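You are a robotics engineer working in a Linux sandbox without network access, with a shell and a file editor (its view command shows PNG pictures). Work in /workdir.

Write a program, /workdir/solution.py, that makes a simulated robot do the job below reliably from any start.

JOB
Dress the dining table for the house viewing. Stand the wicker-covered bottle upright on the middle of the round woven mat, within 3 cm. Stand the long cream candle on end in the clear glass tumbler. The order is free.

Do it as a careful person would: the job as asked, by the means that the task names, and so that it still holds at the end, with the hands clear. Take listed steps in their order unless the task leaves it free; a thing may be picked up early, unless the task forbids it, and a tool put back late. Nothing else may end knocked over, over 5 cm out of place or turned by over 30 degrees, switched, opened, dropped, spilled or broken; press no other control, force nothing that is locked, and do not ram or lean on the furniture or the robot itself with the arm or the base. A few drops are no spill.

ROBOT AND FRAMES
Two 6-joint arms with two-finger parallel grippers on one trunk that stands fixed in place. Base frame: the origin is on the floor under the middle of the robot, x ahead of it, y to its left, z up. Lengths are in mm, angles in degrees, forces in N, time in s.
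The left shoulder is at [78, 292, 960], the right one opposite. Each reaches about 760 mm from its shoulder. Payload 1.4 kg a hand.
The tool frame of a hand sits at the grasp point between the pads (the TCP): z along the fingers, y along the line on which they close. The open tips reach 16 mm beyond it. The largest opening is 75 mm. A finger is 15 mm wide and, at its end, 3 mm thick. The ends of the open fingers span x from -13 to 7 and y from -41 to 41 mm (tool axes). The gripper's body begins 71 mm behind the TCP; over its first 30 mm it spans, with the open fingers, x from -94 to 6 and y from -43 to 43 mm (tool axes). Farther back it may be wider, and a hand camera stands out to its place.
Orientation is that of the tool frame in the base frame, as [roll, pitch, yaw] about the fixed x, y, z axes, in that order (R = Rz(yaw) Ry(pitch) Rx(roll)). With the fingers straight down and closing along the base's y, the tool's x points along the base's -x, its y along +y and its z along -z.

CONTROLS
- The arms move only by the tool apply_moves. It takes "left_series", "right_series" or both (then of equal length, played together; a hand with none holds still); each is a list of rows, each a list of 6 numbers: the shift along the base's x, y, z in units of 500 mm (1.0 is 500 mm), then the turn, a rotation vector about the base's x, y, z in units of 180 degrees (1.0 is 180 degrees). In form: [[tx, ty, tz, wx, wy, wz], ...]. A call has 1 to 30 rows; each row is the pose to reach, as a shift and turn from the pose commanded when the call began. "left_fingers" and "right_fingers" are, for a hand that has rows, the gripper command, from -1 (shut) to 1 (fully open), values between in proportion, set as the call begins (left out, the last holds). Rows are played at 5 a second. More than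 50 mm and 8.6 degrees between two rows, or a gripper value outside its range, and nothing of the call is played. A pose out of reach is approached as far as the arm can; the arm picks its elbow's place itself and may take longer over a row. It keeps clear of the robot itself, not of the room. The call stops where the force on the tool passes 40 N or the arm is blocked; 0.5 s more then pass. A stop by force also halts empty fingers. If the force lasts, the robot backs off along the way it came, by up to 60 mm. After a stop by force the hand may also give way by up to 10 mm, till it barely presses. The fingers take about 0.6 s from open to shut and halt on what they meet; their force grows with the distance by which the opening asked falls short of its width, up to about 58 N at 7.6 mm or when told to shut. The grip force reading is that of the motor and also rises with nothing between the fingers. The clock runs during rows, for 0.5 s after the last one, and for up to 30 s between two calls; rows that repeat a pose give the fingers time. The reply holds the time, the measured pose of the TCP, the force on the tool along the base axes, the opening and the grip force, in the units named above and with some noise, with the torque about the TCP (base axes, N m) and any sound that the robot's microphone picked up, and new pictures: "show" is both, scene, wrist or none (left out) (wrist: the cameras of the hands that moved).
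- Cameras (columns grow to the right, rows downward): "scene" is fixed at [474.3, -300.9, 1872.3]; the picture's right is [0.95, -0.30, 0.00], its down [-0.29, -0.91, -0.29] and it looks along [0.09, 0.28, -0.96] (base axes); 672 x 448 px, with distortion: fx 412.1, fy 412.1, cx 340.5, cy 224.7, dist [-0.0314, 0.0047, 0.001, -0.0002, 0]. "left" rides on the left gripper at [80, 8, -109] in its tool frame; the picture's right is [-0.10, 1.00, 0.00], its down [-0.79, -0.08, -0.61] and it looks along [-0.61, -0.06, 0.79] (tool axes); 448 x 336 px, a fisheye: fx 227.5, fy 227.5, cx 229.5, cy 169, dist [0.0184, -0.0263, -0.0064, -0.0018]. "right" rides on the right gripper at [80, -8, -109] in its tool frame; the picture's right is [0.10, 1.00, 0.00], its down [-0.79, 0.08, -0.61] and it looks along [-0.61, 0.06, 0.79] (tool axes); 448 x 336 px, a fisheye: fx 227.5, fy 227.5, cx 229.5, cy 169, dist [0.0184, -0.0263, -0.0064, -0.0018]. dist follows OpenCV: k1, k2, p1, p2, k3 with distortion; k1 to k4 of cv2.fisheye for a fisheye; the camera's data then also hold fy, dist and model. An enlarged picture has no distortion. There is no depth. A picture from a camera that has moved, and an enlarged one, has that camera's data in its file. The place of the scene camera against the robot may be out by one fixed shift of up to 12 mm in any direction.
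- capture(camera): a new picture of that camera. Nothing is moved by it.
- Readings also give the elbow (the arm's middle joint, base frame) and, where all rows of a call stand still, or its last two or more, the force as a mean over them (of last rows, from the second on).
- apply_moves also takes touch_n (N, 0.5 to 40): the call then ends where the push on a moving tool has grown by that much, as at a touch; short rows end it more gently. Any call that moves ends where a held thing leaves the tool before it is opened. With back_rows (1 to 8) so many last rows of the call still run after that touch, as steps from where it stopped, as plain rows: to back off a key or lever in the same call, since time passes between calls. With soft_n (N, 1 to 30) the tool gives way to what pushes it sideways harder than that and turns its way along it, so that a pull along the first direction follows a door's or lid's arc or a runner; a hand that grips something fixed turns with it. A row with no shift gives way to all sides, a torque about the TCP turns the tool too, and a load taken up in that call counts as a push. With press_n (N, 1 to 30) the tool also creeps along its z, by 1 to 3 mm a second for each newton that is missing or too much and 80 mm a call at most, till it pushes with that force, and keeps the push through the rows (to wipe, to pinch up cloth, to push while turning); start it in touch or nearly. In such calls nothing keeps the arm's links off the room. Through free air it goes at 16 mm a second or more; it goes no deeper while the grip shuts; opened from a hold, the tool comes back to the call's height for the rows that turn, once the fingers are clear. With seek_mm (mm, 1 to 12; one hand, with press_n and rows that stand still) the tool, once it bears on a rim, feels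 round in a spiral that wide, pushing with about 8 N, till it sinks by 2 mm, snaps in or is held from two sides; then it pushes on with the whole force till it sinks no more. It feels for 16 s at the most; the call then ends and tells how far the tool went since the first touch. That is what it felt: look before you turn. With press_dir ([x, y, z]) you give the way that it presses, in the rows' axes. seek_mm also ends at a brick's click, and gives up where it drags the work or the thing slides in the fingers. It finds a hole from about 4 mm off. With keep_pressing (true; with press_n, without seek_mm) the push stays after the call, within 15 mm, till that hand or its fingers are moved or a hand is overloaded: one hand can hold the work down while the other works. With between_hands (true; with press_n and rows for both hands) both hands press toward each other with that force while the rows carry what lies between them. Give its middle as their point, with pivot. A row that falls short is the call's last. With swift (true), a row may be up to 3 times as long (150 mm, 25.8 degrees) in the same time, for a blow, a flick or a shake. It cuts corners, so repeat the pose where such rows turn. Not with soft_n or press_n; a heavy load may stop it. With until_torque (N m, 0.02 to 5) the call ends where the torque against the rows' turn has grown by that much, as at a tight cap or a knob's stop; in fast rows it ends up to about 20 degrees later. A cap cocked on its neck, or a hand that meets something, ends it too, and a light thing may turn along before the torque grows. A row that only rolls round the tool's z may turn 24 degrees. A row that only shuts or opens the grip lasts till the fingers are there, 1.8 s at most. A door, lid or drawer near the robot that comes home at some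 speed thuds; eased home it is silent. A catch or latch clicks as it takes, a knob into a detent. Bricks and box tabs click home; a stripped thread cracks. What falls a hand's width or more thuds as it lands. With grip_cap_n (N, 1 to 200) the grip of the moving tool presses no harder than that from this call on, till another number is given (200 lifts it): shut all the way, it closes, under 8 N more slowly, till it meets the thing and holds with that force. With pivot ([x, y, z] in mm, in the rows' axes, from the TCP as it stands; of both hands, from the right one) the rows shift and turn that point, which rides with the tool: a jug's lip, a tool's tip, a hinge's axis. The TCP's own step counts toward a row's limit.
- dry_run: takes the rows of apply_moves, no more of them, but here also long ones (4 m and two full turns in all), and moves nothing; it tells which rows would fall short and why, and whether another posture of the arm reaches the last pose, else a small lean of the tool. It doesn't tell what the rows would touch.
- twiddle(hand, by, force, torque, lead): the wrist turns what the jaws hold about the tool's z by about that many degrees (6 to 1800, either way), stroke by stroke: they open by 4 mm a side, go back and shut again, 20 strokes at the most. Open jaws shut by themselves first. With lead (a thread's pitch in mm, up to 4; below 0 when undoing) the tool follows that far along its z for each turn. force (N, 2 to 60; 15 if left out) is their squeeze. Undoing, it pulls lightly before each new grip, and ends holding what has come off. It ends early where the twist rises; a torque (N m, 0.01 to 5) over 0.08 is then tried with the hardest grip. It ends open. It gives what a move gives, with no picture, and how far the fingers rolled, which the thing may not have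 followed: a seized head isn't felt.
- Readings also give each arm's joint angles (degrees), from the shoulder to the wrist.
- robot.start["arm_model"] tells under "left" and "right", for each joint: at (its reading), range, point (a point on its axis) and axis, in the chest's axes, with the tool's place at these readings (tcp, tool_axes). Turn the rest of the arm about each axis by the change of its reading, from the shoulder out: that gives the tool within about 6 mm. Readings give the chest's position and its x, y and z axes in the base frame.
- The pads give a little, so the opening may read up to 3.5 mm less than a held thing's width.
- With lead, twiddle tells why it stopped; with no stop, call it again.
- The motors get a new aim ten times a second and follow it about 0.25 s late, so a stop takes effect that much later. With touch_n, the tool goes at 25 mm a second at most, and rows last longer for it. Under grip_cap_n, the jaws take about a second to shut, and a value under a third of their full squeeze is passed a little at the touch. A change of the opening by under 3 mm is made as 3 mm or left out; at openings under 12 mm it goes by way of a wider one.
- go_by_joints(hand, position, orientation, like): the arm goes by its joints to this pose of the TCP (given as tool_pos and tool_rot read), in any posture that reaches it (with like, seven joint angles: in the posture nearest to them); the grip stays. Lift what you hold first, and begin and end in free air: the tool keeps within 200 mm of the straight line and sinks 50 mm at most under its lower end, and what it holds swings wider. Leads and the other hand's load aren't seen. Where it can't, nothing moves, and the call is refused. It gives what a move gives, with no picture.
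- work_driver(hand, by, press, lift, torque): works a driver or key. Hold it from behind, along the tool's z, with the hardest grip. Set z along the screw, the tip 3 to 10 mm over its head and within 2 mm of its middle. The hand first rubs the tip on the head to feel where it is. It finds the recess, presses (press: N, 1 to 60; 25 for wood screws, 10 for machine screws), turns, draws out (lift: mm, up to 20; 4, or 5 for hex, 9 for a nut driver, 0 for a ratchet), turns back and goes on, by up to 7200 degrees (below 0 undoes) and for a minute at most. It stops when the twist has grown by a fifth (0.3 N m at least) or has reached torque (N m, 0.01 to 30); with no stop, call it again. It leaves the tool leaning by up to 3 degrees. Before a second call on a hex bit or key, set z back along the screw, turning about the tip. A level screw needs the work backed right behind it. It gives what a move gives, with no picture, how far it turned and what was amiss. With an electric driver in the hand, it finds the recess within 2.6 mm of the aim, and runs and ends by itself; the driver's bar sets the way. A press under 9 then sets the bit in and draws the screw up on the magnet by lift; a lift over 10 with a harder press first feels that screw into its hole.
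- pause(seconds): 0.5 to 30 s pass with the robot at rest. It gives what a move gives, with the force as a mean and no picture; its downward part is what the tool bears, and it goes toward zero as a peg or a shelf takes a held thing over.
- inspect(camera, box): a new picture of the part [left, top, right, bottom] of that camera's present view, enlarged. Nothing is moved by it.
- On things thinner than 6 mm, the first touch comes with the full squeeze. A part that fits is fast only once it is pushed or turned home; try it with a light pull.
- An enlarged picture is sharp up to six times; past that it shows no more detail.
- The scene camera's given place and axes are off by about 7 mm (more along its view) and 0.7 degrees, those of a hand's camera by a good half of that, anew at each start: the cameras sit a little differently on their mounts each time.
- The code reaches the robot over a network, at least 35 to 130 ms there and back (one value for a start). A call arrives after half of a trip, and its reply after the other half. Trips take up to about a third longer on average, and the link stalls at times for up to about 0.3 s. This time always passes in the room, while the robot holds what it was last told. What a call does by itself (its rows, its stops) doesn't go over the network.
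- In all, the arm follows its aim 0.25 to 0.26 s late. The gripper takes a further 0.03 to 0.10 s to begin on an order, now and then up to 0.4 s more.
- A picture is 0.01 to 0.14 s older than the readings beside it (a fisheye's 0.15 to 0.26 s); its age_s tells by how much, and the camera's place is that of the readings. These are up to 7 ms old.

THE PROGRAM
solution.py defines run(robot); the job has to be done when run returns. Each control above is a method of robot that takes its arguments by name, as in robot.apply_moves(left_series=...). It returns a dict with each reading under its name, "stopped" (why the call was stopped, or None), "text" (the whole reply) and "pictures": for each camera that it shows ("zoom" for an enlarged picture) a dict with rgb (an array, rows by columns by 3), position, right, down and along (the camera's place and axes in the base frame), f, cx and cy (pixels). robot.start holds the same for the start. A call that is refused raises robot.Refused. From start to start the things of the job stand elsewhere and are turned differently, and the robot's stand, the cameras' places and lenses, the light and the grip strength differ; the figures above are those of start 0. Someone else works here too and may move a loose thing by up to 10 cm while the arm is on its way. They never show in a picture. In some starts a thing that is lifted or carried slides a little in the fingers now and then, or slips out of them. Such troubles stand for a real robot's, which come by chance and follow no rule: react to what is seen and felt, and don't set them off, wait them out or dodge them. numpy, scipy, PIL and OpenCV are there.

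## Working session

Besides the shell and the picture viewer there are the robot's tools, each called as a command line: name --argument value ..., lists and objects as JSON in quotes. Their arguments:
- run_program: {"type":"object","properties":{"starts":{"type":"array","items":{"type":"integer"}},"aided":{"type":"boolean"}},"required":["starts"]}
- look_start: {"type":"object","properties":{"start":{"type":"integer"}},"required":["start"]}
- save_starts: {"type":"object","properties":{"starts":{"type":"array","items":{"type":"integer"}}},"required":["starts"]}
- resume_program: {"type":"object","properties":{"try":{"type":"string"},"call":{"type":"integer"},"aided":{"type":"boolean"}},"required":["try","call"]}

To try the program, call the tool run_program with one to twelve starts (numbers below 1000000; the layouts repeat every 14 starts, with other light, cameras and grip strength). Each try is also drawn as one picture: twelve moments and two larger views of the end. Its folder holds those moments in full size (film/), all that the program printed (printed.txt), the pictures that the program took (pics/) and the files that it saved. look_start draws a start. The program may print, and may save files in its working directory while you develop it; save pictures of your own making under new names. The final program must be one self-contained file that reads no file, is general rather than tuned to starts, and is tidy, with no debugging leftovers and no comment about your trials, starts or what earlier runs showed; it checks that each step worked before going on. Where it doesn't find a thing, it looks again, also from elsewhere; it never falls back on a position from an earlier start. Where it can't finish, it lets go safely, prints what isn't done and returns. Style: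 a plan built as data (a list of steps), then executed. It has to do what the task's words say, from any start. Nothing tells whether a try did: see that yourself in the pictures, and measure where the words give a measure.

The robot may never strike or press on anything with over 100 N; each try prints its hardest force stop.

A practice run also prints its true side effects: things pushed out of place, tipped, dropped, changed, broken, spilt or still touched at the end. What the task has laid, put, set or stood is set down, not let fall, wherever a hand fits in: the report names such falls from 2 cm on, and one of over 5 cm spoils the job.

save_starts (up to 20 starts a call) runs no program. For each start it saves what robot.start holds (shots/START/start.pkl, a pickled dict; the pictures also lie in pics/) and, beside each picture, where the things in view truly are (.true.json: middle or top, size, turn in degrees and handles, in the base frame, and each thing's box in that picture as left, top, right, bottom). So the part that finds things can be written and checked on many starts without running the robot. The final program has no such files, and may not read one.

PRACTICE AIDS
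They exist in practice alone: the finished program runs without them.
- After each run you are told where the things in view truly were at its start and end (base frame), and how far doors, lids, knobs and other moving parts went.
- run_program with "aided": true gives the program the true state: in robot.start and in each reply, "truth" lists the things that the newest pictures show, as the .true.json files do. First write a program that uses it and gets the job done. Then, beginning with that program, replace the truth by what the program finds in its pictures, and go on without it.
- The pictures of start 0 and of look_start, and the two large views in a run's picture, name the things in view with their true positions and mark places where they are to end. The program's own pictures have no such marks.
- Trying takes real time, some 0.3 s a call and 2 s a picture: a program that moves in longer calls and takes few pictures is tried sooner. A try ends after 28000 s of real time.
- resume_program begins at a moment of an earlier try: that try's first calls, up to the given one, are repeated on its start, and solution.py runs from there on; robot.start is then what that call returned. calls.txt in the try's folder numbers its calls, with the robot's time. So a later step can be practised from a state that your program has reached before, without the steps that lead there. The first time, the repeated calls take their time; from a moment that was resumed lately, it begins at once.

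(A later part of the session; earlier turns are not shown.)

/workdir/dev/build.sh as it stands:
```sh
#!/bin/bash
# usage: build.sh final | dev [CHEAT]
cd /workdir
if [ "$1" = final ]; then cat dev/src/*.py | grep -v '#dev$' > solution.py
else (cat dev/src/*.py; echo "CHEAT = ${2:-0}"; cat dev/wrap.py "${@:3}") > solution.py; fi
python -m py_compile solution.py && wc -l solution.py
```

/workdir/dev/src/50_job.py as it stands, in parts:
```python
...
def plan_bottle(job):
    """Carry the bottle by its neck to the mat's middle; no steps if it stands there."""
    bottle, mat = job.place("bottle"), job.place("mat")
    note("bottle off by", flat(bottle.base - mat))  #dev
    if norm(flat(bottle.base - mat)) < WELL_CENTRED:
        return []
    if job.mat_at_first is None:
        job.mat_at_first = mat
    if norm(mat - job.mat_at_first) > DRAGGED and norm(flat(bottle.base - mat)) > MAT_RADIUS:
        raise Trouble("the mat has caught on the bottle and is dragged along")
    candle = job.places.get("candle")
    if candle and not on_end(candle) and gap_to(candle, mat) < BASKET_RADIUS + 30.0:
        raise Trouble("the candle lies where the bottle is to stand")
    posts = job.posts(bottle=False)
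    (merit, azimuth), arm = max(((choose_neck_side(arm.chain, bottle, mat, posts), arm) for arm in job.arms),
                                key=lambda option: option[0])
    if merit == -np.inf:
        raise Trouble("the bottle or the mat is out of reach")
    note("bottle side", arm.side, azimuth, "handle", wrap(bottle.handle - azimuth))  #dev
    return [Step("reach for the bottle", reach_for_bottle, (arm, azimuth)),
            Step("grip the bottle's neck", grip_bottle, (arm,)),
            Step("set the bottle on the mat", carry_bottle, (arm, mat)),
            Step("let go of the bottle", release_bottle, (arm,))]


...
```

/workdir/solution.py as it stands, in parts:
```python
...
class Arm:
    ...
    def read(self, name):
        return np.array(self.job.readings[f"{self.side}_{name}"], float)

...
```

run_program --starts '[320,321,323,325,326,334,335,337,339,340]' --aided true

```text
start 320: the program ran to its end; ended at 208 s after 158 calls; force stops 0; side effects: round mat was pushed out of place; round mat is still touched; demijohn is still touched; picture: runs/053_start320/film.png
truly, at the start (base frame, mm): wicker demijohn middle [418.0, -350.0, 883.0], turned 98.0 degrees; round seagrass mat middle [491.0, -42.0, 759.0], turned -91.0 degrees; dinner candle middle [448.0, 293.0, 761.0], turned -3.0 degrees; tumbler middle [375.0, 449.0, 796.0], turned -81.0 degrees; green stopper middle [417.0, -350.0, 1014.0], turned 98.0 degrees; woven place mat middle [498.0, -25.0, 752.0], its own corners [[359.0, -253.0, 753.0], [636.0, -234.0, 753.0], [640.0, 196.0, 753.0], [332.0, 169.0, 753.0]], 94% lying open
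truly, at the end (base frame, mm): wicker demijohn middle [305.0, -309.0, 899.0], turned 138.0 degrees; round seagrass mat middle [347.0, -53.0, 885.0], turned -74.0 degrees; dinner candle middle [448.0, 293.0, 761.0], turned -3.0 degrees; tumbler middle [375.0, 449.0, 796.0], turned -81.0 degrees; green stopper middle [279.0, -362.0, 1016.0], turned 138.0 degrees; woven place mat middle [501.0, -13.0, 752.0], its own corners [[352.0, -242.0, 753.0], [654.0, -224.0, 753.0], [646.0, 208.0, 753.0], [335.0, 188.0, 753.0]], 100% lying open

start 321: the program ran to its end; ended at 125 s after 132 calls; force stops 0; side effects: round mat tipped; letter on the floor; round mat was pushed out of place; letter was pushed out of place; letter was pushed out of place; demijohn is still touched; picture: runs/053_start321/film.png
truly, at the start (base frame, mm): wicker demijohn middle [452.0, -325.0, 883.0], turned -63.0 degrees; round seagrass mat middle [460.0, 70.0, 759.0], turned 179.0 degrees; dinner candle middle [386.0, 319.0, 761.0], turned -25.0 degrees; tumbler middle [505.0, 493.0, 796.0], turned -79.0 degrees; green stopper middle [453.0, -325.0, 1014.0], turned -63.0 degrees; woven place mat middle [547.0, 26.0, 752.0], its own corners [[402.0, -203.0, 753.0], [701.0, -183.0, 753.0], [694.0, 242.0, 753.0], [376.0, 228.0, 753.0]], 100% lying open
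truly, at the end (base frame, mm): wicker demijohn middle [208.0, -297.0, 984.0], turned -103.0 degrees; round seagrass mat middle [873.0, -1041.0, 604.0], turned 73.0 degrees; dinner candle middle [386.0, 319.0, 761.0], turned -25.0 degrees; tumbler middle [505.0, 493.0, 796.0], turned -79.0 degrees; green stopper middle [234.0, -303.0, 1113.0], turned -103.0 degrees

start 323: the program ran to its end; ended at 184 s after 168 calls; force stops 0; side effects: round mat tipped; demijohn/cap tipped; round mat on the floor; placemat on the floor; demijohn/cap was pushed out of place; round mat was pushed out of place; picture: runs/053_start323/film.png
truly, at the start (base frame, mm): wicker demijohn middle [412.0, -342.0, 883.0], turned -93.0 degrees; round seagrass mat middle [541.0, 8.0, 759.0], turned -91.0 degrees; dinner candle middle [567.0, 296.0, 761.0], turned -11.0 degrees; tumbler middle [516.0, 511.0, 796.0], turned -173.0 degrees; green stopper middle [413.0, -342.0, 1014.0], turned -93.0 degrees; woven place mat middle [549.0, 26.0, 752.0], its own corners [[409.0, -202.0, 753.0], [690.0, -183.0, 753.0], [691.0, 246.0, 753.0], [382.0, 218.0, 753.0]], 93% lying open
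truly, at the end (base frame, mm): wicker demijohn middle [244.0, -295.0, 810.0], turned -103.0 degrees; round seagrass mat middle [43.0, -1026.0, 147.0], turned -4.0 degrees; dinner candle middle [567.0, 296.0, 761.0], turned -11.0 degrees; tumbler middle [516.0, 511.0, 796.0], turned -173.0 degrees

start 325: the program ran to its end; ended at 260 s after 192 calls; force stops 0; side effects: round mat was pushed out of place; picture: runs/053_start325/film.png
truly, at the start (base frame, mm): wicker demijohn middle [451.0, -340.0, 883.0], turned 44.0 degrees; round seagrass mat middle [541.0, 8.0, 759.0], turned -91.0 degrees; dinner candle middle [565.0, 324.0, 761.0], turned 14.0 degrees; tumbler middle [496.0, 496.0, 796.0], turned 169.0 degrees; green stopper middle [450.0, -339.0, 1014.0], turned 44.0 degrees; padded stool middle [115.0, -575.0, 331.0], turned -98.0 degrees; woven place mat middle [549.0, 26.0, 752.0], its own corners [[409.0, -202.0, 753.0], [690.0, -183.0, 753.0], [691.0, 246.0, 753.0], [382.0, 218.0, 753.0]], 93% lying open
truly, at the end (base frame, mm): wicker demijohn middle [511.0, -144.0, 889.0], turned 57.0 degrees; round seagrass mat middle [580.0, 77.0, 759.0], turned -101.0 degrees; dinner candle middle [565.0, 324.0, 761.0], turned 14.0 degrees; tumbler middle [496.0, 496.0, 796.0], turned 169.0 degrees; green stopper middle [509.0, -145.0, 1020.0], turned 57.0 degrees

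start 326: the program ran to its end; ended at 73 s after 52 calls; force stops 0; side effects: demijohn tipped; picture: runs/053_start326/film.png
truly, at the start (base frame, mm): wicker demijohn middle [434.0, -386.0, 883.0], turned 46.0 degrees; round seagrass mat middle [541.0, -42.0, 759.0], turned -91.0 degrees; dinner candle middle [489.0, 251.0, 761.0], turned 12.0 degrees; tumbler middle [488.0, 373.0, 796.0], turned -148.0 degrees; green stopper middle [433.0, -385.0, 1014.0], turned 46.0 degrees; padded stool middle [115.0, -625.0, 331.0], turned -98.0 degrees; woven place mat middle [549.0, -24.0, 752.0], its own corners [[409.0, -252.0, 753.0], [690.0, -233.0, 753.0], [691.0, 196.0, 753.0], [382.0, 168.0, 753.0]], 93% lying open
truly, at the end (base frame, mm): wicker demijohn middle [454.0, -456.0, 828.0], turned -23.0 degrees; round seagrass mat middle [582.0, -40.0, 759.0], turned -100.0 degrees; dinner candle middle [489.0, 251.0, 761.0], turned 12.0 degrees; tumbler middle [488.0, 373.0, 796.0], turned -148.0 degrees; green stopper middle [400.0, -575.0, 844.0], turned -23.0 degrees; woven place mat middle [552.0, -25.0, 752.0], its own corners [[414.0, -261.0, 753.0], [703.0, -233.0, 753.0], [693.0, 199.0, 753.0], [382.0, 171.0, 753.0]], 98% lying open

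start 334: the program ran to its end; ended at 176 s after 153 calls; force stops 0; side effects: demijohn/cap tipped; demijohn/cap was pushed out of place; demijohn/cap came off; demijohn/cap was dropped, not set down; picture: runs/053_start334/film.png
truly, at the start (base frame, mm): wicker demijohn middle [418.0, -350.0, 883.0], turned 98.0 degrees; round seagrass mat middle [491.0, -42.0, 759.0], turned -91.0 degrees; dinner candle middle [448.0, 293.0, 761.0], turned -3.0 degrees; tumbler middle [375.0, 449.0, 796.0], turned -81.0 degrees; green stopper middle [417.0, -350.0, 1014.0], turned 98.0 degrees; woven place mat middle [498.0, -25.0, 752.0], its own corners [[359.0, -253.0, 753.0], [636.0, -234.0, 753.0], [640.0, 196.0, 753.0], [332.0, 169.0, 753.0]], 94% lying open
truly, at the end (base frame, mm): wicker demijohn middle [409.0, -262.0, 887.0], turned 105.0 degrees; round seagrass mat middle [511.0, -3.0, 759.0], turned -91.0 degrees; dinner candle middle [448.0, 293.0, 761.0], turned -3.0 degrees; tumbler middle [375.0, 449.0, 796.0], turned -81.0 degrees

start 335: the program ran to its end; ended at 271 s after 212 calls; force stops 0; side effects: demijohn was dropped, not set down; picture: runs/053_start335/film.png
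truly, at the start (base frame, mm): wicker demijohn middle [452.0, -325.0, 883.0], turned -63.0 degrees; round seagrass mat middle [460.0, 70.0, 759.0], turned 179.0 degrees; dinner candle middle [386.0, 319.0, 761.0], turned -25.0 degrees; tumbler middle [505.0, 493.0, 796.0], turned -79.0 degrees; green stopper middle [453.0, -325.0, 1014.0], turned -63.0 degrees; woven place mat middle [547.0, 26.0, 752.0], its own corners [[402.0, -203.0, 753.0], [701.0, -183.0, 753.0], [694.0, 242.0, 753.0], [376.0, 228.0, 753.0]], 100% lying open
truly, at the end (base frame, mm): wicker demijohn middle [375.0, -132.0, 891.0], turned -74.0 degrees; round seagrass mat middle [496.0, 86.0, 759.0], turned 169.0 degrees; dinner candle middle [397.0, 351.0, 758.0], turned -17.0 degrees; tumbler middle [505.0, 493.0, 796.0], turned -79.0 degrees; green stopper middle [360.0, -141.0, 1021.0], turned -74.0 degrees

start 337: the program ran to its end; ended at 145 s after 125 calls; force stops 0; side effects: none; picture: runs/053_start337/film.png
truly, at the start (base frame, mm): wicker demijohn middle [412.0, -342.0, 883.0], turned -93.0 degrees; round seagrass mat middle [541.0, 8.0, 759.0], turned -91.0 degrees; dinner candle middle [567.0, 296.0, 761.0], turned -11.0 degrees; tumbler middle [516.0, 511.0, 796.0], turned -173.0 degrees; green stopper middle [413.0, -342.0, 1014.0], turned -93.0 degrees; woven place mat middle [549.0, 26.0, 752.0], its own corners [[409.0, -202.0, 753.0], [690.0, -183.0, 753.0], [691.0, 246.0, 753.0], [382.0, 218.0, 753.0]], 93% lying open
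truly, at the end (base frame, mm): wicker demijohn middle [331.0, -235.0, 883.0], turned -86.0 degrees; round seagrass mat middle [541.0, 9.0, 759.0], turned -91.0 degrees; dinner candle middle [567.0, 296.0, 761.0], turned -11.0 degrees; tumbler middle [516.0, 511.0, 796.0], turned -173.0 degrees; green stopper middle [333.0, -235.0, 1014.0], turned -86.0 degrees

start 339: the program ran to its end; ended at 35 s after 26 calls; force stops 0; side effects: round mat was pushed out of place; demijohn was dropped, not set down; picture: runs/053_start339/film.png
truly, at the start (base frame, mm): wicker demijohn middle [451.0, -340.0, 883.0], turned 44.0 degrees; round seagrass mat middle [541.0, 8.0, 759.0], turned -91.0 degrees; dinner candle middle [565.0, 324.0, 761.0], turned 14.0 degrees; tumbler middle [496.0, 496.0, 796.0], turned 169.0 degrees; green stopper middle [450.0, -339.0, 1014.0], turned 44.0 degrees; padded stool middle [115.0, -575.0, 331.0], turned -98.0 degrees; woven place mat middle [549.0, 26.0, 752.0], its own corners [[409.0, -202.0, 753.0], [690.0, -183.0, 753.0], [691.0, 246.0, 753.0], [382.0, 218.0, 753.0]], 93% lying open
truly, at the end (base frame, mm): wicker demijohn middle [479.0, -226.0, 887.0], turned 50.0 degrees; round seagrass mat middle [520.0, 9.0, 773.0], turned -86.0 degrees; dinner candle middle [565.0, 324.0, 761.0], turned 14.0 degrees; tumbler middle [496.0, 496.0, 796.0], turned 169.0 degrees; green stopper middle [479.0, -233.0, 1018.0], turned 50.0 degrees; woven place mat middle [549.0, 29.0, 752.0], its own corners [[406.0, -201.0, 753.0], [695.0, -181.0, 753.0], [694.0, 250.0, 753.0], [381.0, 227.0, 753.0]], 99% lying open

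start 340: the program ran to its end; ended at 126 s after 131 calls; force stops 0; side effects: demijohn/cap tipped; demijohn/cap was pushed out of place; demijohn/cap came off; demijohn/cap was dropped, not set down; picture: runs/053_start340/film.png
truly, at the start (base frame, mm): wicker demijohn middle [434.0, -386.0, 883.0], turned 46.0 degrees; round seagrass mat middle [541.0, -42.0, 759.0], turned -91.0 degrees; dinner candle middle [489.0, 251.0, 761.0], turned 12.0 degrees; tumbler middle [488.0, 373.0, 796.0], turned -148.0 degrees; green stopper middle [433.0, -385.0, 1014.0], turned 46.0 degrees; padded stool middle [115.0, -625.0, 331.0], turned -98.0 degrees; woven place mat middle [549.0, -24.0, 752.0], its own corners [[409.0, -252.0, 753.0], [690.0, -233.0, 753.0], [691.0, 196.0, 753.0], [382.0, 168.0, 753.0]], 93% lying open
truly, at the end (base frame, mm): wicker demijohn middle [426.0, -388.0, 883.0], turned 45.0 degrees; round seagrass mat middle [541.0, -42.0, 759.0], turned -91.0 degrees; dinner candle middle [489.0, 251.0, 761.0], turned 12.0 degrees; tumbler middle [488.0, 373.0, 796.0], turned -148.0 degrees
```

```bash
cd /workdir && grep -h "DROP" runs/053_*/notes.txt | cut -d' ' -f6- | sort -k3,3n -k7,7n | cut -c1-80
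```

```text
DROP none stopped in row 11 (right hand): the held thing left the tool
DROP none stopped in row 11 (right hand): the held thing left the tool
DROP none stopped in row 13 (right hand): the arm was blocked; the com
DROP none stopped in row 13 (right hand): the arm was blocked; the com
DROP none stopped in row 13 (right hand): the arm was blocked; the com
DROP none stopped in row 13 (right hand): the arm was blocked; the com
DROP none stopped in row 13 (right hand): the arm was blocked; the com
DROP none stopped in row 13 (right hand): the arm was blocked; the com
DROP none stopped in row 13 (right hand): the arm was blocked; the com
DROP none stopped in row 13 (right hand): the arm was blocked; the com
DROP none stopped in row 13 (right hand): the arm was blocked; the com
DROP H 28 clear 26 over 12 mat moved 3 tilt 0 bottle tilt 7 cap 132
DROP H 28 clear 6 over 14 mat moved 21 tilt 0 bottle tilt 4 cap 131
DROP H 28 clear 11 over 18 mat moved 35 tilt 0 bottle tilt 1 cap 132
DROP H 28 clear 29 over 21 mat moved 38 tilt 0 bottle tilt 84 cap 132
DROP H 28 clear 21 over 28 mat moved 16 tilt 0 bottle tilt 0 cap 131
DROP H 28 clear 21 over 29 mat moved 20 tilt 0 bottle tilt 4 cap 131
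DROP H 28 clear 29 over 39 mat moved 3 tilt 1 bottle tilt 6 cap 132
DROP H 28 clear 35 over 46 mat moved 27 tilt 0 bottle tilt 6 cap 132
DROP H 28 clear 21 over 54 mat moved 2 tilt 1 bottle tilt 4 cap 131
DROP H 45 clear -14 over -16 mat moved 0 tilt 0 bottle tilt 4 cap 260
DROP H 45 clear 50 over 6 mat moved 6 tilt 0 bottle tilt 3 cap 132
DROP H 45 clear 22 over 10 mat moved 80 tilt 28 bottle tilt 26 cap 131
DROP H 45 clear 40 over 14 mat moved 5 tilt 0 bottle tilt 6 cap 132
DROP H 45 clear 24 over 16 mat moved 63 tilt 0 bottle tilt 0 cap 132
DROP H 45 clear 36 over 21 mat moved 1 tilt 0 bottle tilt 8 cap 131
DROP H 45 clear 38 over 30 mat moved 3 tilt 1 bottle tilt 4 cap 131
DROP H 45 clear 40 over 31 mat moved 5 tilt 1 bottle tilt 4 cap 131
DROP H 45 clear 45 over 32 mat moved 39 tilt 0 bottle tilt 5 cap 132
DROP H 45 clear 33 over 33 mat moved 22 tilt 0 bottle tilt 6 cap 132
DROP H 45 clear 47 over 33 mat moved 8 tilt 0 bottle tilt 1 cap 131
DROP H 45 clear 46 over 34 mat moved 21 tilt 4 bottle tilt 3 cap 131
DROP H 45 clear 34 over 48 mat moved 20 tilt 0 bottle tilt 7 cap 131
DROP H 45 clear 36 over 49 mat moved 12 tilt 0 bottle tilt 5 cap 131
```

```bash
cd /workdir && grep -h "DROP H" runs/053_start335/notes.txt runs/053_start339/notes.txt | cut -d' ' -f6- | cut -c1-70; sed -i 's/the mat has caught on the bottle and is dragged along/the bottle has dragged the mat along/' dev/src/50_job.py && sed -n '/^CARRY_LEAD/,/^# -* the plan/p' dev/src/50_job.py | grep -v '#dev$' | sed -n '38,100p'
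```

```text
DROP H 45 clear 40 over 31 mat moved 5 tilt 1 bottle tilt 4 cap 131
DROP H 28 clear 21 over 54 mat moved 2 tilt 1 bottle tilt 4 cap 131
DROP H 45 clear 38 over 30 mat moved 3 tilt 1 bottle tilt 4 cap 131
DROP H 28 clear 21 over 29 mat moved 20 tilt 0 bottle tilt 4 cap 131
DROP H 45 clear 36 over 49 mat moved 12 tilt 0 bottle tilt 5 cap 131
DROP H 28 clear 26 over 12 mat moved 3 tilt 0 bottle tilt 7 cap 132
DROP H 45 clear 36 over 21 mat moved 1 tilt 0 bottle tilt 8 cap 131
DROP H 45 clear 46 over 34 mat moved 21 tilt 4 bottle tilt 3 cap 131
def grip_bottle(job, arm):
    arm.rest(6, opening=0.0)
    if not 31.0 < arm.opening < 44.0:
        raise Trouble("the bottle's neck is not in the fingers")


def carry_bottle(job, arm, goal):
    """Take up the weight, carry the bottle low over the table and set the weight down at the goal, all in one move."""
    bottle = job.place("bottle")
    start, axes = arm.position, arm.axes
    way = flat(goal - bottle.base) + CARRY_LEAD * unit(flat(goal - arm.chain.base))
    high, low = MAT_Z - bottle.base[2] + CARRY_HEIGHT, goal[2] - bottle.base[2] - 2.0
    swing = np.clip(wrap(azimuth_of(start + way - arm.chain.base) - azimuth_of(axes[:, 2])), -80.0, 80.0)
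    stages = [(5, 0.0, 0.0, 1.0), (3, 0.0, high, 1.0), (12, 1.0, high, 1.0), (4, 1.0, low, 1.0), (5, 1.0, low, 0.0),
              (1, 1.0, low, 0.0)]  # rows; then share of the way, height, load
    poses, before = [], np.zeros(3)
    for rows, *after in stages:
        for share, height, load in np.linspace(before, after, rows + 1)[1:]:
            q = arm.chain.joints(start + share * way + height * UP, turn(UP, share * swing) @ axes)
            poses.append(arm.chain.pose(q + arm.chain.sag(q, load * BOTTLE_WEIGHT)))
        before = after
    lag = arm.commanded[0] - start
    try:
        arm.play([(position + lag * max(0.75 - 0.25 * row, 0.0), axes) for row, (position, axes) in enumerate(poses)])
    finally:
        job.places["bottle"] = bottle._replace(base=bottle.base + flat(arm.position - start))


def release_bottle(job, arm):
    arm.rest(opening=FULL_OPENING)
    arm.draw_back(-80.0 * unit(flat(arm.axes[:, 2])))


def plan_bottle(job):
    """Carry the bottle by its neck to the mat's middle; no steps if it stands there."""
    bottle, mat = job.place("bottle"), job.place("mat")
    if norm(flat(bottle.base - mat)) < WELL_CENTRED:
        return []
    if job.mat_at_first is None:
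        job.mat_at_first = mat
    if norm(mat - job.mat_at_first) > DRAGGED and norm(flat(bottle.base - mat)) > MAT_RADIUS:
        raise Trouble("the bottle has dragged the mat along")
    candle = job.places.get("candle")
    if candle and not on_end(candle) and gap_to(candle, mat) < BASKET_RADIUS + 30.0:
        raise Trouble("the candle lies where the bottle is to stand")
    posts = job.posts(bottle=False)
    (merit, azimuth), arm = max(((choose_neck_side(arm.chain, bottle, mat, posts), arm) for arm in job.arms),
                                key=lambda option: option[0])
    if merit == -np.inf:
        raise Trouble("the bottle or the mat is out of reach")
    return [Step("reach for the bottle", reach_for_bottle, (arm, azimuth)),
            Step("grip the bottle's neck", grip_bottle, (arm,)),
            Step("set the bottle on the mat", carry_bottle, (arm, mat)),
            Step("let go of the bottle", release_bottle, (arm,))]


# ---------------------------------------------------------------- the plan
```

```bash
cd /workdir && dev/build.sh final && wc -l solution.py && grep -n "note(\|#dev\|open(\|truth" solution.py; awk 'length>120' solution.py | wc -l; python3 -m pyflakes solution.py 2>/dev/null; python3 -c "import ast;ast.parse(open('solution.py').read())"; diff dev/final_v2.py solution.py
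```

```text
1507 solution.py
1507 solution.py
0
1043a1044
>         self.mat_at_first = None
1360a1362
> DRAGGED = 125.0  # farther than anyone else moves the mat
1401,1403c1403,1405
< def carry_bottle(job, arm):
<     """Take up the weight, carry the bottle low over the table and hand the weight to the mat, all in one move."""
<     bottle, mat = job.place("bottle"), job.place("mat")
---
> def carry_bottle(job, arm, goal):
>     """Take up the weight, carry the bottle low over the table and set the weight down at the goal, all in one move."""
>     bottle = job.place("bottle")
1405,1406c1407,1408
<     way = flat(mat - bottle.base) + CARRY_LEAD * unit(flat(mat - arm.chain.base))
<     high, low = MAT_Z - bottle.base[2] + CARRY_HEIGHT, MAT_Z - bottle.base[2] - 2.0
---
>     way = flat(goal - bottle.base) + CARRY_LEAD * unit(flat(goal - arm.chain.base))
>     high, low = MAT_Z - bottle.base[2] + CARRY_HEIGHT, goal[2] - bottle.base[2] - 2.0
1432a1435,1438
>     if job.mat_at_first is None:
>         job.mat_at_first = mat
>     if norm(mat - job.mat_at_first) > DRAGGED and norm(flat(bottle.base - mat)) > MAT_RADIUS:
>         raise Trouble("the bottle has dragged the mat along")
1443c1449
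<             Step("set the bottle on the mat", carry_bottle, (arm,)),
---
>             Step("set the bottle on the mat", carry_bottle, (arm, mat)),
```

```bash
cd /workdir && sed -n 1,520p solution.py
```

```text
"""Stand the candle in the tumbler and the wicker bottle on the middle of the round mat.

Lengths are in mm and angles in degrees, in the robot's base frame.
"""
from collections import namedtuple
from itertools import product

import cv2
import numpy as np
from scipy.interpolate import RegularGridInterpolator
from scipy.spatial.transform import Rotation

# The things of the job.
TABLE_Z = 750.0
MAT_RADIUS, MAT_Z = 190.0, 762.0
TUMBLER_RADIUS, TUMBLER_RIM_Z, TUMBLER_FLOOR_Z = 38.5, 842.0, 762.0
CANDLE_LENGTH, CANDLE_RADIUS = 234.0, 10.0
CANDLE_PROFILE = ((0, 8.0), (4, 9.6), (15, 10.3), (120, 9.0), (215, 6.9), (228, 6.0), (234, 3.5))  # along, radius
BASKET_RADIUS, BASKET_HEIGHT = 85.0, 165.0
BOTTLE_POSTS = ((90.0, 195.0), (72.0, 240.0), (30.0, 285.0))  # radius, height
BOTTLE_WEIGHT = 13.0  # N
STOPPER_RADIUS, BOTTLE_HEIGHT, NECK_HEIGHT = 20.0, 278.0, 232.0
NECK_PROFILE = ((-44.7, 58.9), (-33.7, 42.8), (-23.2, 27.6), (-9.2, 18.6), (7, 17.2), (22, 18.9), (34, 19.1),
                (38, 19.1), (44.8, 16.4))  # above the grip, radius
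HANDLE_PATH = ((31, 248), (44, 242), (56, 236), (66, 225), (76, 206), (81, 194))  # from the axis, height
LABEL_PLACE, LABEL_RADIUS = (53.7, 189.3), 18.0  # as above
LABEL_TURN, LABEL_SLOPE = -38.0, 47.5  # from the handle, from level
COLLAR_RADIUS, COLLAR_CANE, COLLAR_RISE = 20.3, 4.1, 15.0

UP = np.array([0.0, 0.0, 1.0])


# ---------------------------------------------------------------- geometry

def vec(x, y, z):
    return np.stack(np.broadcast_arrays(x, y, z), -1).astype(float)


def norm(v):
    return np.linalg.norm(v, axis=-1)


def unit(v):
    return v / (norm(v)[..., None] + 1e-12)


def dot(a, b):
    return np.sum(a * b, -1)


def flat(v):
    return v * [1.0, 1.0, 0.0]


def sin(angle):
    return np.sin(np.radians(angle))


def cos(angle):
    return np.cos(np.radians(angle))


def atan(y, x):
    return np.degrees(np.arctan2(y, x))


def wrap(angle):
    return (angle + 180.0) % 360.0 - 180.0


def heading(azimuth):
    return vec(cos(azimuth), sin(azimuth), 0.0)


def azimuth_of(v):
    return atan(v[..., 1], v[..., 0])


def mix(a, b, angle):
    """The direction that lies `angle` from a toward b, which is square to a."""
    return a * cos(angle)[..., None] + b * sin(angle)[..., None]


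def turn(axis, angle):
    return Rotation.from_rotvec(unit(axis) * np.radians(angle)).as_matrix()


def frame(x, z):
    x, z = np.broadcast_arrays(x, z)
    return np.stack([x, np.cross(z, x), z], -1)


def aim(azimuth, dip):
    """Tool axes that point along `azimuth`, `dip` below level, with the hand camera underneath."""
    return frame(mix(heading(azimuth), -UP, dip + 90.0), mix(heading(azimuth), -UP, dip))


def best_of(rated):
    """The best of (thing, rating) pairs."""
    return max(rated, key=lambda pair: pair[1])


def maximise(score, start, spread, rounds=14, tries=240):
    """Cross-entropy search; `score` rates a batch of parameter rows."""
    rng = np.random.default_rng(0)
    mean, cov = np.array(start, float), np.diag(np.square(spread)).astype(float)
    best, best_score = mean, -np.inf
    for _ in range(rounds):
        rows = rng.multivariate_normal(mean, cov, tries)
        rows[0], rows[1] = mean, best
        scores = score(rows)
        elite = rows[np.argsort(-scores)[:tries // 8]]
        best, best_score = elite[0], scores.max()
        cov = 0.3 * cov + 0.7 * (elite - mean).T @ (elite - mean) / len(elite)
        mean = elite.mean(0)
    return best, float(best_score)


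# ---------------------------------------------------------------- the arm's shape

JOINTS = [0, 1, 3, 4, 5, 6]
WRIST_BALL, CAMERA_BALL = 8, 9
STIFFNESS = np.array([80.0, 80.0, 80.0, 18.0, 10.0, 10.0])  # N m per radian


class Chain:
    """An arm's kinematics; all methods take batches."""

    def __init__(self, model, chest):
        points, axes, at = np.array(model["point"]) + chest, np.array(model["axis"]), model["at"]
        self.base = vec(points[0, 0], points[0, 1], points[1, 2])
        self.offset = norm(flat(points[1] - points[0]))
        self.upper, self.fore = norm(points[3] - points[1]), norm(points[4] - points[3])
        self.neck = abs(dot(points[5] - points[4], np.cross(axes[4], axes[5])))
        wrist = points[5] + axes[5] * dot(points[6] - points[5], axes[5])
        self.tool = np.array(model["tool_axes"]) @ (np.array(model["tcp"]) + chest - wrist)
        fore = points[4] - points[3]
        self.bend = at[1] + at[3] - atan(dot(fore, np.cross(axes[1], UP)), fore[2])
        self.sign = axes[0, 2]
        self.low, self.high = np.array(model["range"], float)[JOINTS].T
        self.low[2] = self.bend + 11.0  # short of the stretched elbow
        self.low[4], self.high[4] = 10.0, 170.0  # short of where two wrist joints line up

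    def joints(self, position, axes):
        """Joint angles for a tool pose; NaN out of reach."""
        wrist = position - axes @ self.tool - self.base
        azimuth = azimuth_of(wrist)
        out, x, z = heading(azimuth), axes[..., 0], axes[..., 2]
        pitch = atan(dot(z, out), z[..., 2]) % 360.0
        swing = np.degrees(np.arcsin(np.clip(dot(z, heading(azimuth + 90.0)), -1, 1)))
        r = norm(flat(wrist)) - self.offset - self.neck * sin(pitch)
        h = wrist[..., 2] - self.neck * cos(pitch)
        c = (r * r + h * h - self.upper ** 2 - self.fore ** 2) / (2 * self.upper * self.fore)
        elbow = np.degrees(np.arccos(np.where(np.abs(c) < 0.98, c, np.nan)))
        shoulder = atan(r, h) - atan(self.fore * sin(elbow), self.upper + self.fore * cos(elbow))
        unrolled = mix(UP, out, pitch + 90.0)
        roll = atan(dot(np.cross(unrolled, x), z), dot(unrolled, x))
        return np.stack([self.sign * azimuth, shoulder, elbow + self.bend, pitch - shoulder - elbow - self.bend,
                         90.0 - self.sign * swing, self.sign * roll], -1)

    def links(self, q):
        """Shoulder, elbow, the two wrist joints and the TCP, with the tool's axes."""
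        q1, q2, q3, q4, q5, q6 = np.moveaxis(q, -1, 0)
        out, left = heading(self.sign * q1), heading(self.sign * q1 + 90.0)
        shoulder = self.base + self.offset * out
        elbow = shoulder + self.upper * mix(UP, out, q2)
        knuckle = elbow + self.fore * mix(UP, out, q2 + q3 - self.bend)
        along = mix(UP, out, q2 + q3 + q4)
        wrist = knuckle + self.neck * along
        z = mix(along, left, self.sign * (90.0 - q5))
        unrolled = mix(UP, out, q2 + q3 + q4 + 90.0)
        axes = frame(mix(unrolled, np.cross(z, unrolled), self.sign * q6), z)
        return shoulder, elbow, knuckle, wrist, wrist + axes @ self.tool, axes

    def pose(self, q):
        return self.links(q)[-2:]

    def margin(self, q):
        """Degrees left to the nearest joint limit."""
        return np.nan_to_num(np.minimum(q - self.low, self.high - q).min(-1), nan=-180.0)

    def slack(self, q):
        """By how much the arm can still stretch."""
        span = [np.sqrt(self.upper ** 2 + self.fore ** 2 + 2 * self.upper * self.fore * cos(elbow - self.bend))
                for elbow in (self.low[2], q[..., 2])]
        return np.nan_to_num(span[0] - span[1])

    def sag(self, q, weight):
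        """By how much the soft joints must be led to bear a weight at the TCP."""
        rise = self.pose(q[..., None, :] + 0.1 * np.eye(6))[0][..., 2] - self.pose(q)[0][..., None, 2]
        return np.degrees(weight * rise / np.radians(0.1) / 1000.0 / STIFFNESS)

    def balls(self, q, hand):
        """Centres and radii of balls that cover the arm; `hand` has rows x, y, z, radius in the tool frame."""
        shoulder, elbow, knuckle, wrist, tcp, axes = self.links(q)
        arm = [a + (b - a) * t for a, b in ((shoulder, elbow), (elbow, knuckle)) for t in (0.25, 0.5, 0.75, 1.0)]
        centres = np.concatenate([np.stack(arm + [wrist], -2),
                                  tcp[..., None, :] + hand[:, :3] @ np.swapaxes(axes, -1, -2)], -2)
        return centres, np.concatenate([np.full(len(arm) + 1, 42.0), hand[:, 3]])

    def camera_room(self, centres):
        """How far the hand camera keeps off the shoulder and the upper arm."""
        camera = centres[..., CAMERA_BALL, :]
        off_shoulder = norm(flat(camera - self.base) + np.maximum(camera - self.base, 0.0) * UP) - 105.0
        return np.nan_to_num(np.minimum(off_shoulder, norm(centres[..., :4, :] - camera[..., None, :]).min(-1) - 75.0))


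def hand_balls(opening, fingertips=True):
    """Balls that cover the gripper and its camera, in the tool frame."""
    balls = [(92, 0, -120, 24), (50, 0, -130, 14), (-44, 0, -125, 36)]
    balls += [(x, y, -84, 15) for x, y in product((-80, -44, -8), (-32, 0, 32))]
    fingers = [(-4, 6, -26, 11), (-29, 6, -26, 11), (-6, 18, -54, 14), (-30, 18, -54, 14), (-54, 16, -56, 14)]
    fingers += [(0, 2, 10, 7), (-8, 3, -4, 12)] * fingertips
    balls += [(x, side * (opening / 2 + y), z, r) for (x, y, z, r), side in product(fingers, (1, -1))]
    return np.array(balls, float)


def clearance(centres, radii, posts):
    """The least gap between the balls and the table top or upright posts (x, y, radius, top)."""
    gap = centres[..., 2] - TABLE_Z
    for x, y, radius, top in posts:
        aside, above = np.hypot(centres[..., 0] - x, centres[..., 1] - y) - radius, centres[..., 2] - top
        gap = np.minimum(gap, np.hypot(np.maximum(aside, 0), np.maximum(above, 0))
                         + np.minimum(np.maximum(aside, above), 0))
    return np.nan_to_num((gap - radii).min(-1), nan=-999.0)


def route(chain, start, goal, hand, posts):
    """Joint angles from start to goal by way of two stations that keep the arm clear of the posts."""
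    t = np.linspace(0.0, 1.0, 9)[1:, None]

    def stations(rows):
        vias = start + (goal - start) * [[1 / 3], [2 / 3]] + rows.reshape(-1, 2, 6)
        return np.concatenate([np.tile(start, (len(rows), 1, 1)), vias, np.tile(goal, (len(rows), 1, 1))], 1)

    def score(rows):
        stops = stations(rows)
        q = (stops[:, :-1, None] + np.diff(stops, axis=1)[:, :, None] * t).reshape(len(rows), -1, 6)
        centres, radii = chain.balls(q, hand)
        moves = norm(np.diff(centres, axis=1)).mean(-1)
        crowding = np.square(np.maximum(60.0 - clearance(centres, radii, posts), 0.0) / 15.0)
        strain = (np.maximum(10.0 - chain.margin(q), 0.0) + np.maximum(40.0 - q[..., 2], 0.0)
                  + np.maximum(15.0 - chain.camera_room(centres), 0.0))
        inward = np.maximum(70.0 - dot(centres[..., WRIST_BALL, :] - chain.base, heading(chain.sign * q[..., 0])), 0.0)
        cost = (moves * (1.0 + crowding[:, 1:])).sum(-1) + 10 * (crowding + strain + inward).sum(-1)
        return -cost - norm(np.diff(stops, axis=1)).sum(-1)

    return stations(maximise(score, np.zeros(12), np.full(12, 14.0), 12, 128)[0][None])[0]


# ---------------------------------------------------------------- seeing

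# Colour measures: weights on the logarithms of red, green and blue.
LIGHT = np.array([0.3, 0.4, 0.3])
RED = np.array([1.3, -0.3, 0.0])
YELLOW = np.array([-0.5, 1.0, -0.5])
GREEN = np.array([-1.0, 1.0, 0.0])
PALE = np.array([-1.0, 0.0, 1.0])
WAX = np.array([-0.5, 0.5, 0.75])
CREAM = np.array([-0.1, 1.0, -0.6])
IVORY = np.array([-0.7, 1.0, 0.0])
WICKER = np.array([1.0, 0.5, -1.0])
GLASS = GREEN - 0.7 * LIGHT

Candle = namedtuple("Candle", "foot axis")
Bottle = namedtuple("Bottle", "base handle")
Neck = namedtuple("Neck", "point up")


class View:
    """A picture with its camera, which sits off its given place by `error`."""

    def __init__(self, picture, camera="scene", error=0.0):
        self.camera, self.error = camera, error
        self.position = np.array(picture["position"], float) + error
        self.axes = np.array([picture["right"], picture["down"], picture["along"]], float)
        self.focal = np.array([picture["f"], picture.get("fy", picture["f"])], float)
        self.centre = np.array([picture["cx"], picture["cy"]], float)
        self.dist, self.fisheye = picture.get("dist"), picture.get("model") == "fisheye"
        self.rgb = np.asarray(picture["rgb"])
        self.logs = np.log(cv2.GaussianBlur(self.rgb.astype(np.float32), (0, 0), 0.6) + 10.0)

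    def project(self, points):
        x, y, z = np.moveaxis((points - self.position) @ self.axes.T, -1, 0)
        if self.fisheye:
            r = np.hypot(x, y) + 1e-9
            t = np.minimum(np.arctan2(r, z), 1.3)
            gain = t * np.polyval([*self.dist[::-1], 1.0], t * t) / r
            u, v = x * gain, y * gain
        else:
            u, v = x / np.maximum(z, 1.0), y / np.maximum(z, 1.0)
            if self.dist is not None:
                k1, k2, p1, p2, k3 = self.dist
                r2 = np.minimum(u * u + v * v, 3.0)
                gain = np.polyval([k3, k2, k1, 1.0], r2)
                u, v = (u * gain + 2 * p1 * u * v + p2 * (r2 + 2 * u * u),
                        v * gain + 2 * p2 * u * v + p1 * (r2 + 2 * v * v))
        return self.centre + self.focal * np.stack([u, v], -1)

    def colour(self, points, image=None):
        """The log colour at which the points are seen; NaN outside the picture."""
        pixels = self.project(points).astype(np.float32)
        seen = cv2.remap(self.logs if image is None else image, pixels.reshape(-1, pixels.shape[-2], 2), None,
                         cv2.INTER_LINEAR, borderMode=cv2.BORDER_CONSTANT, borderValue=(np.nan,) * 3)
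        return seen.reshape(*pixels.shape[:-1], 3)

    def step(self, points, outward, measure, widths, cap, unseen=0.0, least=-np.inf):
        """By how much a measure falls across an outline, from -1 to 1 at each of its points."""
        inside, outside = (np.maximum([self.colour(points + sign * w * outward) @ measure for w in widths], least)
                           for sign in (-1, 1))
        return np.nan_to_num(np.tanh((inside - outside) / cap), nan=unseen).mean(0)

    def shade(self):
        """The redness under which a spot counts as the robot's dark hand."""
        return np.percentile(self.logs @ RED, 60) - 0.55

    def box(self, points):
        """The part of the picture that holds the points."""
        pixels = self.project(points)
        size = np.array(self.rgb.shape[1::-1], float)
        half = np.minimum(max(np.ptp(pixels, axis=0).max(), 30.0), size) / 2
        middle = np.clip((pixels.min(0) + pixels.max(0)) / 2, half, size - half)
        return [*map(float, middle - half), *map(float, middle + half)]


class Plan:
    """A level grid over the robot's end of the table, on which pictures are searched."""

    def __init__(self, cell):
        self.cell = cell
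        self.x, self.y = np.arange(160.0, 900.0, cell)[:, None], np.arange(-660.0, 720.0, cell)[None, :]

    def of(self, view, z):
        return view.colour(vec(self.x, self.y, z))

    def ring(self, layer, inner, outer):
        """The mean of a layer between two radii round every cell."""
        offsets = np.arange(-int(outer / self.cell) - 1, int(outer / self.cell) + 2) * self.cell
        r = np.hypot(offsets[:, None], offsets[None, :])
        kernel = np.clip(np.minimum(r - inner, outer - r) / self.cell + 0.5, 0, 1)
        layer = np.nan_to_num(layer, nan=np.nanmedian(layer)).astype(np.float32)
        return cv2.filter2D(layer, -1, kernel / kernel.sum(), borderType=cv2.BORDER_REPLICATE)

    def away_from(self, point):
        return np.hypot(self.x - point[0], self.y - point[1])

    def peaks(self, score, count, z):
        score = np.nan_to_num(score, nan=-np.inf)
        for _ in range(count):
            i, j = np.unravel_index(np.argmax(score), score.shape)
            point = vec(self.x[i, 0], self.y[0, j], z)
            yield point, (i, j)
            score = np.where(self.away_from(point) < 60, -np.inf, score)


def ramp(value, start, width):
    return np.clip(np.nan_to_num((value - start) / width), 0.0, 1.0)


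def shifted(layer, di, dj):
    return cv2.warpAffine(layer, np.array([[1, 0, -dj], [0, 1, -di]], float), layer.shape[1::-1],
                          borderMode=cv2.BORDER_REPLICATE)


def finger_outline(opening):
    """Points round the fingers as the hand camera sees them, and the outward direction at each, in the tool frame."""
    back, up = np.linspace(2.0, 50.0, 17), np.linspace(3.0, 40.0, 12)
    thickness = 3.0 + 0.13 * back + 0.29 * np.maximum(back - 24.0, 0.0)
    edges = [(vec(7.0, thickness, 16.0 - back), (0.0, 1.0, 0.3)),
             (vec(-8.0 - 0.67 * up, 0.0, 16.0 - up), (0.0, -1.0, 0.0)),
             (vec(np.linspace(5.0, -7.0, 4), 0.0, 16.0), (0.0, -1.0, 0.0)),
             (vec(7.0, [1.5] * 4, 16.0), (0.6, 0.0, 0.8))]
    points = np.vstack([points for points, _ in edges]) + [0.0, opening / 2, 0.0]
    outward = unit(np.vstack([np.tile(outward, (len(points), 1)) for points, outward in edges]))
    return (np.vstack([part, part * [1.0, -1.0, 1.0]]) for part in (points, outward))


def fit_fingers(view, tcp, axes, opening):
    """How far the hand camera sits off its given place, in the tool frame, told by where it sees the fingers."""
    points, outward = finger_outline(opening)

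    def score(rows, widths):
        edges = view.step(tcp + (points - rows[:, None]) @ axes.T, outward @ axes.T, -LIGHT, widths, 0.3)
        return edges.mean(-1) - 1e-4 * np.square(rows).sum(-1)

    start = maximise(lambda rows: score(rows, (2.0, 4.0)), np.zeros(3), [4, 4, 5], 8)[0]
    return maximise(lambda rows: score(rows, (0.4, 1.0)), start, [1.5] * 3, 10)


def guess_mats(view):
    plan = Plan(4.0)
    yellow = plan.of(view, MAT_Z) @ YELLOW
    inside = plan.ring(yellow, MAT_RADIUS - 25, MAT_RADIUS - 5)
    return [p for p, _ in plan.peaks(inside - plan.ring(yellow, MAT_RADIUS + 5, MAT_RADIUS + 25), 2, MAT_Z)]


def fit_mat(view, guess):
    """The mat's middle, from its yellow rim."""
    outward = heading(np.arange(0.0, 360.0, 2.5))

    def score(rows):
        rim = vec(rows[:, :1], rows[:, 1:2], MAT_Z - 2) + rows[:, 2:, None] * outward
        return view.step(rim, outward, YELLOW, (3, 8), 0.1).mean(-1)

    (x, y, radius), quality = maximise(score, [*guess[:2], MAT_RADIUS], [7, 7, 3], 10, 120)
    return vec(x, y, MAT_Z), quality * (abs(radius - MAT_RADIUS) < 12)


def table_room(view, mat):
    """A function that tells how far inside the table's edge points are; the top is nearly as red as the mat."""
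    plan = Plan(4.0)
    pale = plan.of(view, TABLE_Z) @ PALE
    paler = np.nan_to_num(pale - np.nanmedian(pale[plan.away_from(mat) < MAT_RADIUS]), nan=1.0)
    top = plan.ring(paler, -9, 8) < 0.42
    top = cv2.morphologyEx(top.astype(np.uint8), cv2.MORPH_CLOSE, np.ones((11, 11), np.uint8))
    room = cv2.distanceTransform(np.pad(top, 1), cv2.DIST_L2, 5)[1:-1, 1:-1] * plan.cell
    return RegularGridInterpolator((plan.x[:, 0], plan.y[0]), room.astype(float), bounds_error=False, fill_value=0.0)


def guess_tumblers(view):
    """Places with a thin dark ring at the height of the tumbler's rim."""
    plan = Plan(2.0)
    light = np.nan_to_num(plan.of(view, TUMBLER_RIM_Z) @ LIGHT, nan=3.0).astype(np.float32)
    arcs = []
    for angle in np.arange(0.0, 180.0, 7.5):
        di, dj = heading(angle)[:2] / plan.cell
        smooth = (light + shifted(light, -3 * dj, 3 * di) + shifted(light, 3 * dj, -3 * di)) / 3
        line = np.minimum(shifted(smooth, 6 * di, 6 * dj), shifted(smooth, -6 * di, -6 * dj)) - smooth
        line = np.clip(line, -0.08, 0.08)
        arcs += [shifted(line, r * di, r * dj) for r in (TUMBLER_RADIUS, -TUMBLER_RADIUS)]
    return [p for p, _ in plan.peaks(np.mean(arcs, 0), 4, TUMBLER_RIM_Z)]


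def fit_tumbler(view, guess):
    """The middle of the tumbler's rim, of which the dark hand may hide a part."""
    outward, shade = heading(np.arange(0.0, 360.0, 5.0)), view.shade()

    def score(rows):
        rim = vec(rows[:, :1], rows[:, 1:2], TUMBLER_RIM_Z) + rows[:, 2:, None] * outward
        line, *beside = (view.colour(rim + w * outward) for w in (0, -4, 4))
        lit = ramp(np.min(np.dot(beside, RED), 0), shade, 0.2)
        dark = np.nan_to_num(np.tanh((np.min(np.dot(beside, LIGHT), 0) - line @ LIGHT) / 0.1))
        return dot(lit, dark) / (0.7 * lit.sum(-1) + 0.3 * len(outward))

    (x, y, radius), quality = maximise(score, [*guess[:2], TUMBLER_RADIUS], [4, 4, 0.7], 10, 160)
    return vec(x, y, TUMBLER_RIM_Z), quality * (abs(radius - TUMBLER_RADIUS) < 3)


def guess_bottles(view):
    """Places with a green stopper over dark glass in a ring of wicker."""
    plan = Plan(3.0)
    stopper = plan.of(view, TABLE_Z + BOTTLE_HEIGHT)
    shoulder, basket = plan.of(view, TABLE_Z + BASKET_HEIGHT + 25), plan.of(view, TABLE_Z + BASKET_HEIGHT)
    green = np.minimum(stopper @ GREEN, stopper @ YELLOW - 0.1)
    score = (2 * plan.ring(green, -9, 17) + plan.ring(shoulder @ GREEN, 30, 60)
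             - plan.ring(basket @ GREEN, BASKET_RADIUS - 10, BASKET_RADIUS))
    return [p for p, _ in plan.peaks(score, 3, TABLE_Z)]


def fit_bottle(view, guess):
    """The upright bottle's base and the azimuth of its handle."""
    outward = heading(np.arange(0.0, 360.0, 7.5))

    def score(rows):
        base = vec(rows[:, :1], rows[:, 1:], guess[2])
        stopper = base + (BOTTLE_HEIGHT - 6) * UP + STOPPER_RADIUS * outward
        basket = base + (BASKET_HEIGHT + 5) * UP + (BASKET_RADIUS - 12) * outward
        return (0.7 * view.step(stopper, outward, GREEN, (1.5, 4), 0.15)
                + 0.3 * view.step(basket, outward, -WICKER, (7,), 0.5)).mean(-1)

    (x, y), quality = maximise(score, guess[:2], [5, 5], 8, 100)
    base = vec(x, y, guess[2])
    return Bottle(base, handle_azimuth(view, base)), quality


def handle_azimuth(view, base):
    """Which way the handle points, told by its cane and by the round label next to it."""
    azimuths = np.arange(0.0, 360.0, 3.0)[:, None]
    reach, height = np.transpose(HANDLE_PATH)
    path = base + reach[:, None] * heading(azimuths) + height[:, None] * UP
    side = unit(np.cross(np.gradient(path, axis=1), path - view.position))
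    cane = np.mean([view.colour(path + w * side) for w in (-2, 2)], 0) @ WICKER
    beside = np.maximum(*[view.colour(path + w * side) @ WICKER for w in (-11, 11)])
    out = heading(azimuths + LABEL_TURN)
    label = base + LABEL_PLACE[0] * out + LABEL_PLACE[1] * UP
    outward = mix(mix(out, -UP, LABEL_SLOPE), np.cross(UP, out), np.arange(0.0, 360.0, 22.5))
    edge = view.step(label + LABEL_RADIUS * outward, outward, WICKER, (5,), 0.6)
    facing = ramp(dot(mix(UP, out, LABEL_SLOPE), unit(view.position - label))[:, 0], 0.15, 0.22)
    seen = np.nan_to_num(np.tanh((cane - beside) / 0.5)).mean(-1) + 3 * facing * (edge.mean(-1) - 0.35)
    return azimuths[np.argmax(seen), 0]


def candle_outline(view, foot, axis):
    """Points round the candle as the camera sees it, with the outward direction at each; the last 14 are its ends."""
    foot, axis = foot[:, None], axis[:, None]
    heights, radii = np.transpose(CANDLE_PROFILE)
    along = np.linspace(10.0, CANDLE_LENGTH - 10.0, 28)
    middle = foot + along[:, None] * axis
    side = unit(np.cross(axis, middle - view.position))
    radius = np.interp(along, heights, radii)[:, None]
    points, outward = [middle + radius * side, middle - radius * side], [side, -side]
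    for end, sign, rings in ((0, -1, slice(0, 3)), (-1, 1, slice(-3, None))):
        across = side[:, end, None]
        beyond = sign * unit(np.cross(middle[:, end, None] - view.position, across))
        normal = mix(beyond, across, np.linspace(-60.0, 60.0, 7))
        rise = dot(normal, axis)[..., None]
        radial = normal - rise * axis
        ring = np.argmax(rise * heights[rings] + norm(radial)[..., None] * radii[rings], -1)[..., None]
        points.append(foot + heights[rings][ring] * axis + radii[rings][ring] * unit(radial))
        outward.append(normal)
    return np.concatenate(points, 1), np.concatenate(outward, 1)


def guess_candles(view):
    """Long pale streaks at the height of the table top."""
    plan = Plan(3.0)
    seen = np.nan_to_num(plan.of(view, TABLE_Z + 12), nan=3.0)
    layers = [(seen @ measure).astype(np.float32) for measure in (LIGHT, PALE)]
    angles, scores = np.arange(0.0, 180.0, 4.0), []
    for angle in angles:
```

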